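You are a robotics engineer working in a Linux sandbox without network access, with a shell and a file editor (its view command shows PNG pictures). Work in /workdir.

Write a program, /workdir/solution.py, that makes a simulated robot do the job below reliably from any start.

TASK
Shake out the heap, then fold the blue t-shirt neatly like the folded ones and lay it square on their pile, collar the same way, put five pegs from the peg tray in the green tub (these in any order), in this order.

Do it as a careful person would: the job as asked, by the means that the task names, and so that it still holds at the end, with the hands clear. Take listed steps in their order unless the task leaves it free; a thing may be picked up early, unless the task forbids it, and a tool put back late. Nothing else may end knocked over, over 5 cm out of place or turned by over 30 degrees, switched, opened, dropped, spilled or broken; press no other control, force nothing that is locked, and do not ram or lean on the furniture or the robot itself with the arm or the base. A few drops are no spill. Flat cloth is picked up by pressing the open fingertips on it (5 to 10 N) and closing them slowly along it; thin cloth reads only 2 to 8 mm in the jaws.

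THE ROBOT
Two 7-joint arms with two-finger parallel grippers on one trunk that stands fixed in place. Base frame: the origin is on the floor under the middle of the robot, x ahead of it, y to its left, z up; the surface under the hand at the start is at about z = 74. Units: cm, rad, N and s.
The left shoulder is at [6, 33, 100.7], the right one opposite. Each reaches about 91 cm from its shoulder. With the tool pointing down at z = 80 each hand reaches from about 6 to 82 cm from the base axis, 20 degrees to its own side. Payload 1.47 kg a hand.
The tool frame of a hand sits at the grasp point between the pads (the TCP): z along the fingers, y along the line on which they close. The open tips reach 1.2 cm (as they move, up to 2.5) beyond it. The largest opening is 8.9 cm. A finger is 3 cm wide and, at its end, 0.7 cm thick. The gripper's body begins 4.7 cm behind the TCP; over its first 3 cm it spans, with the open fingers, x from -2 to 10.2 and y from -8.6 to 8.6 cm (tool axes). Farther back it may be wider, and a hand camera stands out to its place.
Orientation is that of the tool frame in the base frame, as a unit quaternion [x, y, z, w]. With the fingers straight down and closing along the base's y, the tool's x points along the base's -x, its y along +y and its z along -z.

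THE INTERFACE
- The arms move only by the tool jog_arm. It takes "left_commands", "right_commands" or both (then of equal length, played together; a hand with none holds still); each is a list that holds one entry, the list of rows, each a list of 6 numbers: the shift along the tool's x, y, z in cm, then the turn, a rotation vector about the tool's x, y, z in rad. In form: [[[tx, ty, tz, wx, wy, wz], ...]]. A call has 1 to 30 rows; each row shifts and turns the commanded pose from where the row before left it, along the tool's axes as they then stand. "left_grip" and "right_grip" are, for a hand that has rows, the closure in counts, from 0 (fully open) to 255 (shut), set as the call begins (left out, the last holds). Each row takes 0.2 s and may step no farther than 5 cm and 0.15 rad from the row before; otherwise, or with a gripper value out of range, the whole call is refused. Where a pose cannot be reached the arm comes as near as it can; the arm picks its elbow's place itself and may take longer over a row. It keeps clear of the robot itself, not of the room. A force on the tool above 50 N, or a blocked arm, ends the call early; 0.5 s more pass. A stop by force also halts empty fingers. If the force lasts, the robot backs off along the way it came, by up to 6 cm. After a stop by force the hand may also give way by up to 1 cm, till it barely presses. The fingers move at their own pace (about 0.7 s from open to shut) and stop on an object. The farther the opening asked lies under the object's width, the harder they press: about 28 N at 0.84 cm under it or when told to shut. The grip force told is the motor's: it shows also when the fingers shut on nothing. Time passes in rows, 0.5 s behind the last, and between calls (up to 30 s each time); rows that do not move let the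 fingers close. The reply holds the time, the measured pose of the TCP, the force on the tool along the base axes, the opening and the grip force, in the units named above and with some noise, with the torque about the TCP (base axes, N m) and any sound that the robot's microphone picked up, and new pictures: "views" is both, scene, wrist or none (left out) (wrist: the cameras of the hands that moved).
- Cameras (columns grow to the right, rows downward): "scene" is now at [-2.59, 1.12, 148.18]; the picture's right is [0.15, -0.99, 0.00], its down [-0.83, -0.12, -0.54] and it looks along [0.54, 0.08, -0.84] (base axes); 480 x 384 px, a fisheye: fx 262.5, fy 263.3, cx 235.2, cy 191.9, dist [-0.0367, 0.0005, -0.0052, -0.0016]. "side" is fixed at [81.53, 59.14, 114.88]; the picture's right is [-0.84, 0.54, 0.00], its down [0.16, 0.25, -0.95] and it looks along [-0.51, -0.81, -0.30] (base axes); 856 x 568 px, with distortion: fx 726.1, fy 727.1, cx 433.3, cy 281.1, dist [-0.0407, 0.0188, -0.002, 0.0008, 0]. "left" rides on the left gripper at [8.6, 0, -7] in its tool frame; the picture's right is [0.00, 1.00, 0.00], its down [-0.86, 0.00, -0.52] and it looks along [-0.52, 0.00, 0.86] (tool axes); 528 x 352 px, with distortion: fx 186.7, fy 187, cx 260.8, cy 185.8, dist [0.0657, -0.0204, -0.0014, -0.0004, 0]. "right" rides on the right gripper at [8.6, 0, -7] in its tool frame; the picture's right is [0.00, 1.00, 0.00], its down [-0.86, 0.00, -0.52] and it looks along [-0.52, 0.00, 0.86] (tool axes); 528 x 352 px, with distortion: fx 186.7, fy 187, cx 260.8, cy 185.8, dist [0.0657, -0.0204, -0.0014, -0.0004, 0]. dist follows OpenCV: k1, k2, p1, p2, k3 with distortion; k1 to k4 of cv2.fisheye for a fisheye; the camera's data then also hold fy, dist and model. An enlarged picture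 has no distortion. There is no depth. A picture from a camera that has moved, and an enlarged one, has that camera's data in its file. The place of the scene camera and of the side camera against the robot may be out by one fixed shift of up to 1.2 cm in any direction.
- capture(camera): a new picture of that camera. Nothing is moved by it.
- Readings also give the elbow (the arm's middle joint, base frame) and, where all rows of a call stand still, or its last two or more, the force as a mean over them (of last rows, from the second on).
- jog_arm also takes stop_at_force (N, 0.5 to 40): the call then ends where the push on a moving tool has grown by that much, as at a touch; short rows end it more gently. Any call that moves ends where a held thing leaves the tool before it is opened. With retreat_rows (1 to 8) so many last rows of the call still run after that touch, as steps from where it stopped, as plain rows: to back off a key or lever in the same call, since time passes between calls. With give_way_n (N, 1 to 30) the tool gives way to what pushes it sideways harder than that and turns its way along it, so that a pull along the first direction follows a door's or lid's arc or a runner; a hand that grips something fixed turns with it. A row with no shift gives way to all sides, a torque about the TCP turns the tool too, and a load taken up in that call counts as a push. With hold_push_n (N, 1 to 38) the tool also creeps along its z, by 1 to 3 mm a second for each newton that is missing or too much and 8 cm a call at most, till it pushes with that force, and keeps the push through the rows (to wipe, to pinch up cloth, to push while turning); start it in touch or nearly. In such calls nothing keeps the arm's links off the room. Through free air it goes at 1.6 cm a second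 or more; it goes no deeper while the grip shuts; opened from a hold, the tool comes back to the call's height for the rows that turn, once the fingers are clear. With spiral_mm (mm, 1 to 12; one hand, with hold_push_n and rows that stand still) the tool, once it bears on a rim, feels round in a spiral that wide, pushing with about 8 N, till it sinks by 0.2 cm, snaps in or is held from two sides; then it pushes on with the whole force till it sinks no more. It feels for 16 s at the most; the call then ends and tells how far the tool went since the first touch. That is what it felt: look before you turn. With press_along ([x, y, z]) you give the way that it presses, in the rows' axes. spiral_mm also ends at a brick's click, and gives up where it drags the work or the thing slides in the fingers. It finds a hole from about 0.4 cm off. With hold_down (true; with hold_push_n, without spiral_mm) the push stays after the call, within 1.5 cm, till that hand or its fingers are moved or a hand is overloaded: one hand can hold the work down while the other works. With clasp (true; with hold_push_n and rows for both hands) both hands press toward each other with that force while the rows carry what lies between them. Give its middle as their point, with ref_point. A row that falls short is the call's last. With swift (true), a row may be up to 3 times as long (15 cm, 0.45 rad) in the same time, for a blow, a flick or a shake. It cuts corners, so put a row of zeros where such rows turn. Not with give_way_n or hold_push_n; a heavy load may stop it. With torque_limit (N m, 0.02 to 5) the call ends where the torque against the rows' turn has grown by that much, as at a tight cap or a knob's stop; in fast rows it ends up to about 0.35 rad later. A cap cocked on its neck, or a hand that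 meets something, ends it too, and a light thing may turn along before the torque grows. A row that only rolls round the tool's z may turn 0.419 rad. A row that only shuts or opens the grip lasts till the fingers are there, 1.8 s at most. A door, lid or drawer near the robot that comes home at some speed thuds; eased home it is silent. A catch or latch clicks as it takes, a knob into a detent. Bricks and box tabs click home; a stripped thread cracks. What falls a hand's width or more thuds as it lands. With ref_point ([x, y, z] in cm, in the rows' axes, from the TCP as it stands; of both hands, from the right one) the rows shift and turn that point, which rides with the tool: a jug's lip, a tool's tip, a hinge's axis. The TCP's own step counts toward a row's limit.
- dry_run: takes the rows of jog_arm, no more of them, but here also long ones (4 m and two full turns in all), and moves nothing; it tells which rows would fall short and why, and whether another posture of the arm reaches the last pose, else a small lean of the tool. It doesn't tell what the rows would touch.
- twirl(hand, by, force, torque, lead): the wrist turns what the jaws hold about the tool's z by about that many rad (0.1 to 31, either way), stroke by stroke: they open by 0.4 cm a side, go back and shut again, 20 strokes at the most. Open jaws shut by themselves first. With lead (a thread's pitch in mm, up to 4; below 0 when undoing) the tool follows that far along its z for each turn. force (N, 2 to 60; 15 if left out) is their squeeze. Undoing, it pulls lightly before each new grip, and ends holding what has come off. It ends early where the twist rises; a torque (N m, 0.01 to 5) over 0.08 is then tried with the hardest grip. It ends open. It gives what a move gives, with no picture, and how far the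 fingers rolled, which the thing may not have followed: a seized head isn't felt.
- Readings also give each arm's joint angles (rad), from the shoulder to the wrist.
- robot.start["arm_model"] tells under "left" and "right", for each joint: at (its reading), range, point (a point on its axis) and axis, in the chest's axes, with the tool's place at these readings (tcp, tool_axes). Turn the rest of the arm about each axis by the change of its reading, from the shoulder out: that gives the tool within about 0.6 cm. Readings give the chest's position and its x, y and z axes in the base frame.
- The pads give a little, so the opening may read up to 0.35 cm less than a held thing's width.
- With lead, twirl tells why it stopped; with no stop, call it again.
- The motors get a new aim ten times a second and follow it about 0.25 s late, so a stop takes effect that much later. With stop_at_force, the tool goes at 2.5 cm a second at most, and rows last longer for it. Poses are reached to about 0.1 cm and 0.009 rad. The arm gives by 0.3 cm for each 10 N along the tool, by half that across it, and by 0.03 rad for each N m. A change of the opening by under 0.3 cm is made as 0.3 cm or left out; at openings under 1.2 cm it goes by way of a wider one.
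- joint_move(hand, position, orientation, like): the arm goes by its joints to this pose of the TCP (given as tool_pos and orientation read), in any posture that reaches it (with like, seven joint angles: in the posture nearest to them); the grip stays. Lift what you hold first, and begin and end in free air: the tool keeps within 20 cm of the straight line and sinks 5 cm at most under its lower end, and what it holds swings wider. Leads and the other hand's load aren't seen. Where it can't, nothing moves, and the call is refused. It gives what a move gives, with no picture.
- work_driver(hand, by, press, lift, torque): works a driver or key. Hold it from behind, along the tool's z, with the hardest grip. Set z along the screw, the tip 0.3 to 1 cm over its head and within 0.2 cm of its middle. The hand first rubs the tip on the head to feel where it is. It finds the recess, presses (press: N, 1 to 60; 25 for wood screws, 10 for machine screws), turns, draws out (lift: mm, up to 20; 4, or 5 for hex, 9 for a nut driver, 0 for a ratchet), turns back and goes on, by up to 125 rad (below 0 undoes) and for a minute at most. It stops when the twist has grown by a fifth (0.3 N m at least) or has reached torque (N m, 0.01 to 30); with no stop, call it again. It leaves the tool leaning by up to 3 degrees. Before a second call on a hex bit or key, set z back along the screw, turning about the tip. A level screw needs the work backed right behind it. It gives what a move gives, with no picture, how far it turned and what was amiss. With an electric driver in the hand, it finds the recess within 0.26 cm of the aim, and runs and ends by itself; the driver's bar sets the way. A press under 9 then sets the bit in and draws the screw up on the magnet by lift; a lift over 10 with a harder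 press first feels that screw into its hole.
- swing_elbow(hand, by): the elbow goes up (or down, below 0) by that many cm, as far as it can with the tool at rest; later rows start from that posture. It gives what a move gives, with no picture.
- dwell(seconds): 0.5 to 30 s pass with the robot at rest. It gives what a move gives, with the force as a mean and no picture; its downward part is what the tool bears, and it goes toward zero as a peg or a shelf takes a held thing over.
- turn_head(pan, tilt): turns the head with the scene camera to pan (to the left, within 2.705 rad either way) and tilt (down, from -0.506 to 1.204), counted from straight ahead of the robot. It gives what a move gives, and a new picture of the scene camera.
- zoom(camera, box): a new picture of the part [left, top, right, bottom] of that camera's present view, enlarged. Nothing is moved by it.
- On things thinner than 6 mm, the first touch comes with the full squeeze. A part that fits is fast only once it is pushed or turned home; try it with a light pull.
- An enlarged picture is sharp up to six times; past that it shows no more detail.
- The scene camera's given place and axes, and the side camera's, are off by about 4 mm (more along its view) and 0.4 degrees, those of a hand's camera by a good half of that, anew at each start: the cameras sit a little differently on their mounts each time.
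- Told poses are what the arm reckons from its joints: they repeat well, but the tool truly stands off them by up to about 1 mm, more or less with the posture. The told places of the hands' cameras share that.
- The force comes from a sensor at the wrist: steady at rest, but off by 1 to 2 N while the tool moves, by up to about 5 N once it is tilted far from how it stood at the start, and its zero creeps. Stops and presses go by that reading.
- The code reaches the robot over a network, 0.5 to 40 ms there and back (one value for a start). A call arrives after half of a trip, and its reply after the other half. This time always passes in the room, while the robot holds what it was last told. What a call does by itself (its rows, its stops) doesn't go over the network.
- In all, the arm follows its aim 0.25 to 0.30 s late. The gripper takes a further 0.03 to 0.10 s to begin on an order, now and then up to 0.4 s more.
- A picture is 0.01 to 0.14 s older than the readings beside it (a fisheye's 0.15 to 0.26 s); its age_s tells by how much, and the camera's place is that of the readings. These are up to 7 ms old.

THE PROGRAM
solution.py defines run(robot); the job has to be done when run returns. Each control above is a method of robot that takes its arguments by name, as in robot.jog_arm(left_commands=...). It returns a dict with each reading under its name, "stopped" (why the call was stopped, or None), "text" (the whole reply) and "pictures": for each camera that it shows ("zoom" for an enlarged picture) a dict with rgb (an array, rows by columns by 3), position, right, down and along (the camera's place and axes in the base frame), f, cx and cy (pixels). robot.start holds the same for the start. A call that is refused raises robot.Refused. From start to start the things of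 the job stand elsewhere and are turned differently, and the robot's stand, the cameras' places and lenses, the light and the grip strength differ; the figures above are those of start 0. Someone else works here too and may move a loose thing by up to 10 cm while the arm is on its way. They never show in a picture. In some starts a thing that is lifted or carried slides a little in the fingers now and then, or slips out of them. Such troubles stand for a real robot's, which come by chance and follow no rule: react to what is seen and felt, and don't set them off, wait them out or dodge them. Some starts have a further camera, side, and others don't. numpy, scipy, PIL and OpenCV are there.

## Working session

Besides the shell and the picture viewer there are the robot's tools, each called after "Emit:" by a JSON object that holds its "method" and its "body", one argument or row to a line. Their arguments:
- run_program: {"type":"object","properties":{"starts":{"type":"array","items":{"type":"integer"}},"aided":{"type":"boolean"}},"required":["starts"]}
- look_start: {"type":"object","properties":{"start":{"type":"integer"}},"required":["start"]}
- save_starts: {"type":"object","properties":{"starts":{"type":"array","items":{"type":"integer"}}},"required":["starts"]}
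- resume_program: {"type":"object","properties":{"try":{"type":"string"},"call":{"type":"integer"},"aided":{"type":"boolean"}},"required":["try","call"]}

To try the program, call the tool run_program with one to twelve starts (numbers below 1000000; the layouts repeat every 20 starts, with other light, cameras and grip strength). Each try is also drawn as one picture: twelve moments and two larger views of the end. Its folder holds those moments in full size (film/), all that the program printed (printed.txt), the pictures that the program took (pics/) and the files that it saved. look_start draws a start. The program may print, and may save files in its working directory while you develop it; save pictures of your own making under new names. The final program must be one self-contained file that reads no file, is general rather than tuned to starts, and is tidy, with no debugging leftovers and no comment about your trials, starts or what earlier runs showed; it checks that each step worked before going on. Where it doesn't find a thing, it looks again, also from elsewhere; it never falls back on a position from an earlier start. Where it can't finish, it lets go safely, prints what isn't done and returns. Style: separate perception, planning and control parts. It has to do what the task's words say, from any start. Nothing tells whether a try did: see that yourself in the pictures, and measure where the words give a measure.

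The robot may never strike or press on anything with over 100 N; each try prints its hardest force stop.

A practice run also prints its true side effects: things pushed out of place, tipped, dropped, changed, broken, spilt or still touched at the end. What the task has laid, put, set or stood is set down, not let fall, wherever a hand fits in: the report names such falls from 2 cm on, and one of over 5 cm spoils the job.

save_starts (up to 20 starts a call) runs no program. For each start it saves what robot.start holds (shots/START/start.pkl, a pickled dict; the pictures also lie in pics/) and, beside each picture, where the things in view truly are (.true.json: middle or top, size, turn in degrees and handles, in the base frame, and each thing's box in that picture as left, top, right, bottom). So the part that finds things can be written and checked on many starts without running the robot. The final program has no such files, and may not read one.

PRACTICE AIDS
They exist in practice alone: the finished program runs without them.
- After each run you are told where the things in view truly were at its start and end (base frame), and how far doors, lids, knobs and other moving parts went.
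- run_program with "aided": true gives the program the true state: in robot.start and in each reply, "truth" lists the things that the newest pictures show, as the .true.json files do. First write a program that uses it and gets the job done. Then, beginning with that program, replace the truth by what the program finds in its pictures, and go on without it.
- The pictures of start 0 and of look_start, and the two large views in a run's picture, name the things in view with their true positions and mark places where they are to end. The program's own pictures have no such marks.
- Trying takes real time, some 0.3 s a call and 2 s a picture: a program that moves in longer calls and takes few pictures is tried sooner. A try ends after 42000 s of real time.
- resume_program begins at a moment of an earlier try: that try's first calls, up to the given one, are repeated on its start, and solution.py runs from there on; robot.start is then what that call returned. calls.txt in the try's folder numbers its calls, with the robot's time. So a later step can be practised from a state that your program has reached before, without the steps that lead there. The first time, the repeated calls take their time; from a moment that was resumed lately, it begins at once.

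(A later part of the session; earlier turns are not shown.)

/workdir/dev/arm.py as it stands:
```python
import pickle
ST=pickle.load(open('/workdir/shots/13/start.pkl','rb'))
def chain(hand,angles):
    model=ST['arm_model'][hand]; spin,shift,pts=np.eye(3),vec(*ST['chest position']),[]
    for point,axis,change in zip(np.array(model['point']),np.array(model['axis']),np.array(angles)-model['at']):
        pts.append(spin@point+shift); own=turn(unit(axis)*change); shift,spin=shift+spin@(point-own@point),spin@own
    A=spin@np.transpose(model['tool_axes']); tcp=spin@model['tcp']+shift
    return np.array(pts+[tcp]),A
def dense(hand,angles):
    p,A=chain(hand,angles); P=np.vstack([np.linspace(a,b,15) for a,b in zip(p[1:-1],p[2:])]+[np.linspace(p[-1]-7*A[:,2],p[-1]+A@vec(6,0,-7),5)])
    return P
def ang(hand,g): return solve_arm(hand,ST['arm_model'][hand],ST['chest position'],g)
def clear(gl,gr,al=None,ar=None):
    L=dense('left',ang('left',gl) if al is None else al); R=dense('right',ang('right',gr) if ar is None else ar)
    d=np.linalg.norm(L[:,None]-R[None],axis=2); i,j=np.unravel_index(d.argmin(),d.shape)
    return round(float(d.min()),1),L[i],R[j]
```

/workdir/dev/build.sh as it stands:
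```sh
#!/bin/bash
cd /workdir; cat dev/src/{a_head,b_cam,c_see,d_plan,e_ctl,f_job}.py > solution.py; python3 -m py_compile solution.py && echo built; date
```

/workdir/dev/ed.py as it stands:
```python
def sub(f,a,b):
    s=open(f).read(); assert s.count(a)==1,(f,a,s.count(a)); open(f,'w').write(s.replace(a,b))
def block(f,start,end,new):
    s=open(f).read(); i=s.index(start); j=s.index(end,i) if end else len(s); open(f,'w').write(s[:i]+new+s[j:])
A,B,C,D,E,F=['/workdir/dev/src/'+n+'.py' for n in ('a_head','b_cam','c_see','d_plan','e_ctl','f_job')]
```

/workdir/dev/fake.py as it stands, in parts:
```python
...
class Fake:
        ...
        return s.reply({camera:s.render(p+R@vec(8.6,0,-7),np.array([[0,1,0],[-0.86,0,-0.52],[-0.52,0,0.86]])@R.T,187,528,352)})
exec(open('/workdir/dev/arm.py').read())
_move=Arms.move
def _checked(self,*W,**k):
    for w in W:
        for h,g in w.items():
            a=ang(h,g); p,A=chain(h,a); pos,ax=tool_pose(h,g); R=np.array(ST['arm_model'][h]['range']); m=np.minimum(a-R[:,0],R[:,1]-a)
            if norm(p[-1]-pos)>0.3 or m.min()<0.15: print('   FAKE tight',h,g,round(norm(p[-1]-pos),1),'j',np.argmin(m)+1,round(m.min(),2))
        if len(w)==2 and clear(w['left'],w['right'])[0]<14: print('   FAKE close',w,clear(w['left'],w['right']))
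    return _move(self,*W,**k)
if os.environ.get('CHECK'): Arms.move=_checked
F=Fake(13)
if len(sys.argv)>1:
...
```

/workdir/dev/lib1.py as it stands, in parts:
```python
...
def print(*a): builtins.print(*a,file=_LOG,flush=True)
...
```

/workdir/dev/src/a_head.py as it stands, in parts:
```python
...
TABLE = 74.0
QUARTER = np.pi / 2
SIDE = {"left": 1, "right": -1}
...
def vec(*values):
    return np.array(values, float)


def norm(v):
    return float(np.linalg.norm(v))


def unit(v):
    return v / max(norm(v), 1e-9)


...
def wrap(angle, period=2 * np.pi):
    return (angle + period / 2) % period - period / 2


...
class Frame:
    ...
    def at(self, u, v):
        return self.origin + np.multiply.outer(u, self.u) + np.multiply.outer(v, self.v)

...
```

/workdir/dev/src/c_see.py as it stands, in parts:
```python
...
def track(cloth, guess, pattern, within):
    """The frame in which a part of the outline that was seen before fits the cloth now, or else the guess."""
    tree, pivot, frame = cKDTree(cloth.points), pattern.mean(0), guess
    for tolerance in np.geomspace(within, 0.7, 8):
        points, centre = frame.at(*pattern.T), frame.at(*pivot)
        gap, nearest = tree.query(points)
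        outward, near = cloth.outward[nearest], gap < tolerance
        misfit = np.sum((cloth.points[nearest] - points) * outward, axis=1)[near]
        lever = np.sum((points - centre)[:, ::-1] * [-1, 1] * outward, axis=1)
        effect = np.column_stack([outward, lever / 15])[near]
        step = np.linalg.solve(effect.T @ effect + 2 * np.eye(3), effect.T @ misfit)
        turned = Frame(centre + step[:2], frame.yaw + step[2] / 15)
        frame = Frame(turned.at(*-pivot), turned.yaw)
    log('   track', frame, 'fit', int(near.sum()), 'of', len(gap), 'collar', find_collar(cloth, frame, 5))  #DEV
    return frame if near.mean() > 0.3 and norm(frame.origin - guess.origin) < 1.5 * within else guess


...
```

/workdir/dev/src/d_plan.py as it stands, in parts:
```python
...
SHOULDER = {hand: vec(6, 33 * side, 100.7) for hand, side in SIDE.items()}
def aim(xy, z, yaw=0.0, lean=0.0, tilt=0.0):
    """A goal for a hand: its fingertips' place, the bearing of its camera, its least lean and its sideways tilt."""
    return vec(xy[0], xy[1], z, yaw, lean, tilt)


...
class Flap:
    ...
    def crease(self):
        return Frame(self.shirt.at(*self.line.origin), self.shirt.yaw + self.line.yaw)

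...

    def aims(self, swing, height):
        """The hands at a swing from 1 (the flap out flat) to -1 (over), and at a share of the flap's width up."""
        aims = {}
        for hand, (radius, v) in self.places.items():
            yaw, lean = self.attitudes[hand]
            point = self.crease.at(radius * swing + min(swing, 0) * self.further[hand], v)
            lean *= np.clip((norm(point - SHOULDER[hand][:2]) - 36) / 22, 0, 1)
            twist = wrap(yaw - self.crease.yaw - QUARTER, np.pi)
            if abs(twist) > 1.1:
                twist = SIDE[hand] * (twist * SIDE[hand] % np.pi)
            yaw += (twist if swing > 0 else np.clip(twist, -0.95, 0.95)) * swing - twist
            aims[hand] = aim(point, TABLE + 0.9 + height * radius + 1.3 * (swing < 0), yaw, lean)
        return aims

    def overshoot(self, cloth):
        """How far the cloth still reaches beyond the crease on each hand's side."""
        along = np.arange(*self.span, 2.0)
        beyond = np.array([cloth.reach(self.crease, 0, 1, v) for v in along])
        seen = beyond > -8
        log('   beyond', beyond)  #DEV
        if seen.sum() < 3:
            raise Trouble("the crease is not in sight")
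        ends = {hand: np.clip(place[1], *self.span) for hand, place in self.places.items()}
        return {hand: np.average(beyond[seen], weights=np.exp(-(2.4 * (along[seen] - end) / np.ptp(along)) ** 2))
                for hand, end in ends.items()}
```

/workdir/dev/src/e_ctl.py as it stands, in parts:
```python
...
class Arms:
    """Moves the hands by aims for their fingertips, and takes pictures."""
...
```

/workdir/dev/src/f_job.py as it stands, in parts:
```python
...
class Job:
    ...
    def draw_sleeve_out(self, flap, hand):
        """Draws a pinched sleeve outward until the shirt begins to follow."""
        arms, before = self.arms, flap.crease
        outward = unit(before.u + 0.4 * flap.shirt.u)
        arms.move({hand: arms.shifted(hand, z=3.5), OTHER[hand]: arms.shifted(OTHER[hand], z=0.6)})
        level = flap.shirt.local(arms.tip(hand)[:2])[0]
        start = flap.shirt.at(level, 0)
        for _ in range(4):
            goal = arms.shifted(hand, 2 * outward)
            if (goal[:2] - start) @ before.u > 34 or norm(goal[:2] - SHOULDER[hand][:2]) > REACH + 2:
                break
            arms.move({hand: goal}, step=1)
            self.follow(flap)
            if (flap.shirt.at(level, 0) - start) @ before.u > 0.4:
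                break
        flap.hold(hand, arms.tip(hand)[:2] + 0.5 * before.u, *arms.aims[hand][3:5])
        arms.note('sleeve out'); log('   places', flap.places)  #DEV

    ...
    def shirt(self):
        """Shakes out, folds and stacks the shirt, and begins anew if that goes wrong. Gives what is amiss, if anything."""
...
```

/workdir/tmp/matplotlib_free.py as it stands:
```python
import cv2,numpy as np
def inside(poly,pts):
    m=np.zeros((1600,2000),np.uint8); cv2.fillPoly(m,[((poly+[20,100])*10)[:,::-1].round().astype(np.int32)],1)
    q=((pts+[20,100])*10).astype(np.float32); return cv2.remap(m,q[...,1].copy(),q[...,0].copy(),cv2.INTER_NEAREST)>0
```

```bash
cd /workdir && python3 - <<'EOF'
exec(open('/workdir/dev/ed.py').read())
sub(C,"near.mean() > 0.3","near.sum() > 25")
sub(F,"unit(before.u + 0.4 * flap.shirt.u)","unit(before.u + 0.25 * flap.shirt.u)")
block(D,"    def aims(self, swing, height):","    def overshoot",'''    def aims(self, swing, height):
        """The hands at a swing from 1 (the flap out flat) to -1 (over), and at a share of the flap's width up.

        Each turns with its piece of cloth. A leaning hand, which passes under the other arm, keeps low and turns early.
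        """
        aims = {}
        for hand, (radius, v) in self.places.items():
            yaw, lean = self.attitudes[hand]
            point = self.crease.at(radius * swing + min(swing, 0) * self.further[hand], v)
            turned, rise = (max(2 * swing - 1, -1), min(radius, 16)) if lean else (swing, radius)
            twist = wrap(yaw - self.crease.yaw - QUARTER, np.pi)
            if abs(twist) > 1.1:
                twist = SIDE[hand] * (twist * SIDE[hand] % np.pi)
            yaw += (twist if turned > 0 else np.clip(twist, -0.95, 0.95)) * turned - twist
            lean *= np.clip((norm(point - SHOULDER[hand][:2]) - 36) / 22, 0, 1)
            aims[hand] = aim(point, TABLE + 0.9 + height * rise + 1.3 * (swing < 0), yaw, lean)
        return aims

''')
f='/workdir/dev/fake.py'
sub(f,"""        if len(w)==2 and clear(w['left'],w['right'])[0]<14: print('   FAKE close',w,clear(w['left'],w['right']))
""","""    now=dict(self.aims); worst=(99,)
    for w in W:
        for t in (.34,.67,1):
            g={h:now[h]+(w.get(h,now[h])-now[h])*t for h in SIDE}; c=clear(g['left'],g['right'])
            if c[0]<worst[0]: worst=c+(g,)
        now=g
    if worst[0]<13: print('   FAKE close',worst)
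""")
sub(f,"F=Fake(13)","""_links=Arms.links
def _l(self):
    for h in SIDE: self.state[h+'_elbow']=chain(h,ang(h,self.aims[h]))[0][3]
    return _links(self)
Arms.links=_l
F=Fake(13)""")
sub('/workdir/dev/arm.py',"A@vec(6,0,-7)","A@vec(8,0,-7)")
EOF
dev/build.sh; CHECK=1 python3 dev/fake.py 2>&1 | sed -E 's/j1j3.*//; s/array//g; s/ +/ /g' | cut -c1-240 | grep -E "FAKE (close|tight)|track|side |slid|sleeve|hang|Trace|TROUB"
```

```text
built
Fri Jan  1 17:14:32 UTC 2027
[30 40.1s 6] hang L [ 43. 16.7 152. ] 0.5 [ -0.3 -16.1 -16.5] R [ 42. -32. 102.] 8.88 [ 0.3 16.1 16.5] 
[43 68.9s 8] hang L [ 42. 48. 102.] 2.44 [ 0.3 -11.2 14.2] R [ 42.9 8.6 152. ] 0.5 [ -0.3 11.2 -14.2] 
[59 98.8s 11] two-hand hang L [ 43. 42.8 143.5] 0.5 [-0. -0.2 -0. ] R [ 43. -17.4 143.5] 0.5 [0. 0.2 0. ] 
[78 132.6s 14] two-hand hang L [ 43. 42.8 143.5] 0.5 [-0. -0.2 -0. ] R [ 43. -17.4 143.5] 0.5 [0. 0.2 0. ] 
[97 166.4s 17] hem hang L [ 44. 39.6 143.5] 0.5 [ 0. -1.7 -0. ] R [ 44. -8.6 143.5] 0.5 [-0. 1.7 0. ] 
 track <[29.8 15.4] 0.0 > fit 57 of 165 collar [29.8 15.4]
 track <[29.8 15.4] -0.0 > fit 52 of 165 collar [29.8 15.4]
 track <[29.8 15.4] -0.0 > fit 47 of 165 collar [29.8 15.4]
[127 210.9s 25] sleeve out L [ 45.6 -18.4 79.9] 0.5 [ 0. 0. -0.] R [62.4 -6.9 76.1] 0.5 [-0. -0. 0.] 
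[128 214.0s 26] slid L [ 45.9 -25.4 82.9] 0.5 [ 0. 0. -0.] R [ 62. -11.6 82.9] 0.5 [-0. -0. 0.] 
 track <[29.8 7. ] 0.9 > fit 53 of 165 collar [29.8 7. ]
 FAKE close (12.2, ([49.7, -5.8, 96.4]), ([ 59.8, -9.1, 102.5]), {'left': ([ 46. , -12.5, 86.7, 0.3, 0.6, 0. ]), 'right': ([62.2, -7.7, 81.5, 0. , 0. , 0. ])})
 track <[29.8 7. ] 1.0 > fit 81 of 165 collar [29.8 7.1]
[137 228.7s 28] side right L [ 42. 48. 102.] 2.25 [ -0. -31.2 -0. ] R [ 42. -32. 102.] 2.25 [ 0. 31.2 0. ] 
 track <[29.8 7.1] 1.4 > fit 29 of 130 collar [29.8 7.1]
 track <[29.8 7. ] 0.9 > fit 24 of 130 collar [29.8 7.1]
 track <[29.8 7.1] 1.2 > fit 40 of 130 collar None
[150 242.4s 31] sleeve out L [61.8 29.9 76.1] 0.5 [-0. 0. 0.] R [44.8 41.1 79.9] 0.5 [ 0. -0. -0.] 
 FAKE close (10.7, ([ 57.9, 25.5, 101. ]), ([49.8, 26.7, 94.1]), {'left': ([61.6, 24.9, 78.6, 0. , 0. , 0. ]), 'right': ([45.3, 31.9, 83.7, 0.1, 0.7, 0. ])})
 track <[29.8 7.1] 1.2 > fit 77 of 130 collar [29.8 7.1]
[159 258.0s 33] side left L [ 42. 48. 102.] 2.25 [ -0. -31.2 -0. ] R [ 42. -32. 102.] 2.25 [ 0. 31.2 0. ] 
 FAKE close (11.8, ([64.4, 17.7, 95.4]), ([64.7, 5.9, 95.4]), {'left': ([63.7, 17.7, 86. , 1.6, 0. , 0.1]), 'right': ([64.2, -2.1, 86. , 1.6, 0. , 0.1])})
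 FAKE close (11.4, ([61.9, 17.5, 90.5]), ([62.2, 6.1, 90.5]), {'left': ([61.9, 17.5, 81. , 1.6, 0. , 0. ]), 'right': ([62.4, -1.9, 81. , 1.6, 0. , 0. ])})
[181 291.8s 36] packet hang L [ 50.4 17.2 117.3] 0.5 [ 0. -0. -0.] R [ 50.9 -2.2 117.3] 0.5 [-0. 0. 0.] 
 FAKE close (11.4, ([30.4, 49.6, 89.9]), ([30.9, 38.2, 89.9]), {'left': ([30.4, 49.6, 80.4, 1.6, 0. , 0. ]), 'right': ([31.3, 30.2, 80.4, 1.6, 0. , 0. ])})
 FAKE tight left [23.4 49.2 80.2 1.6 0. 0. ] 0.0 j 4 0.14
 FAKE close (11.4, ([28. , 49.5, 89.8]), ([28.6, 38. , 89.8]), {'left': ([28. , 49.5, 80.3, 1.6, 0. , 0. ]), 'right': ([29. , 30. , 80.3, 1.6, 0. , 0. ])})
 FAKE close (11.4, ([23.4, 49.2, 92.4]), ([24. , 37.8, 92.4]), {'left': ([23.4, 49.2, 82.9, 1.6, 0. , 0. ]), 'right': ([24.4, 29.8, 82.9, 1.6, 0. , 0. ])})
 FAKE close (12.6, ([38.9, 50. , 90.3]), ([38.9, 37.4, 90.6]), {'left': ([38.9, 50. , 80.3, 1.6, 0. , 0. ]), 'right': ([39.9, 30.6, 80.3, 1.6, 0. , 0. ])})
 FAKE tight left [22.9 49.2 80.1 1.6 0. 0. ] 0.0 j 4 0.13
 FAKE close (11.4, ([28.2, 49.5, 89.7]), ([28.8, 38. , 89.7]), {'left': ([28.2, 49.5, 80.2, 1.6, 0. , 0. ]), 'right': ([29.2, 30.1, 80.2, 1.6, 0. , 0. ])})
 FAKE close (11.4, ([22.9, 49.2, 92.3]), ([23.5, 37.8, 92.3]), {'left': ([22.9, 49.2, 82.8, 1.6, 0. , 0. ]), 'right': ([23.9, 29.8, 82.8, 1.6, 0. , 0. ])})
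 FAKE close (11.4, ([30.9, 49.6, 90.9]), ([31.5, 38.2, 90.9]), {'left': ([30.9, 49.6, 81.4, 1.6, 0. , 0. ]), 'right': ([31.9, 30.2, 81.4, 1.6, 0. , 0. ])})
 FAKE close (11.4, ([30.9, 49.6, 91.9]), ([31.5, 38.2, 91.9]), {'left': ([30.9, 49.6, 82.4, 1.6, 0. , 0. ]), 'right': ([31.9, 30.2, 82.4, 1.6, 0. , 0. ])})
 FAKE close (11.6, ([30.9, 49.6, 95.1]), ([31.4, 38. , 95.3]), {'left': ([30.9, 49.6, 85.6, 1.6, 0. , 0. ]), 'right': ([31.9, 30.2, 85.6, 1.6, 0. , 0. ])})
```

```bash
cd /workdir && ls dev dev/src && wc -l dev/src/*.py solution.py
```

```text
dev:
arm.py
base0.py
build.sh
cam.py
camc.py
e10.py
e11.py
e12.py
e13.py
e15.py
e16.py
e17.py
e18.py
e19.py
e2.py
e2lib.py
e3.py
e4.py
e5.py
e6.py
e7.py
e8.py
e9.py
ed.py
elib.py
elib2.py
fake.py
kin.py
lib1.py
mk.sh
mont.py
off.py
outl.py
runs.py
src
src_old
src_v1
src_v2
top.py

dev/src:
a_head.py
b_cam.py
c_see.py
d_plan.py
e_ctl.py
f_job.py
   138 dev/src/a_head.py
   121 dev/src/b_cam.py
   269 dev/src/c_see.py
   250 dev/src/d_plan.py
   247 dev/src/e_ctl.py
   596 dev/src/f_job.py
  1621 solution.py
  3242 total
```

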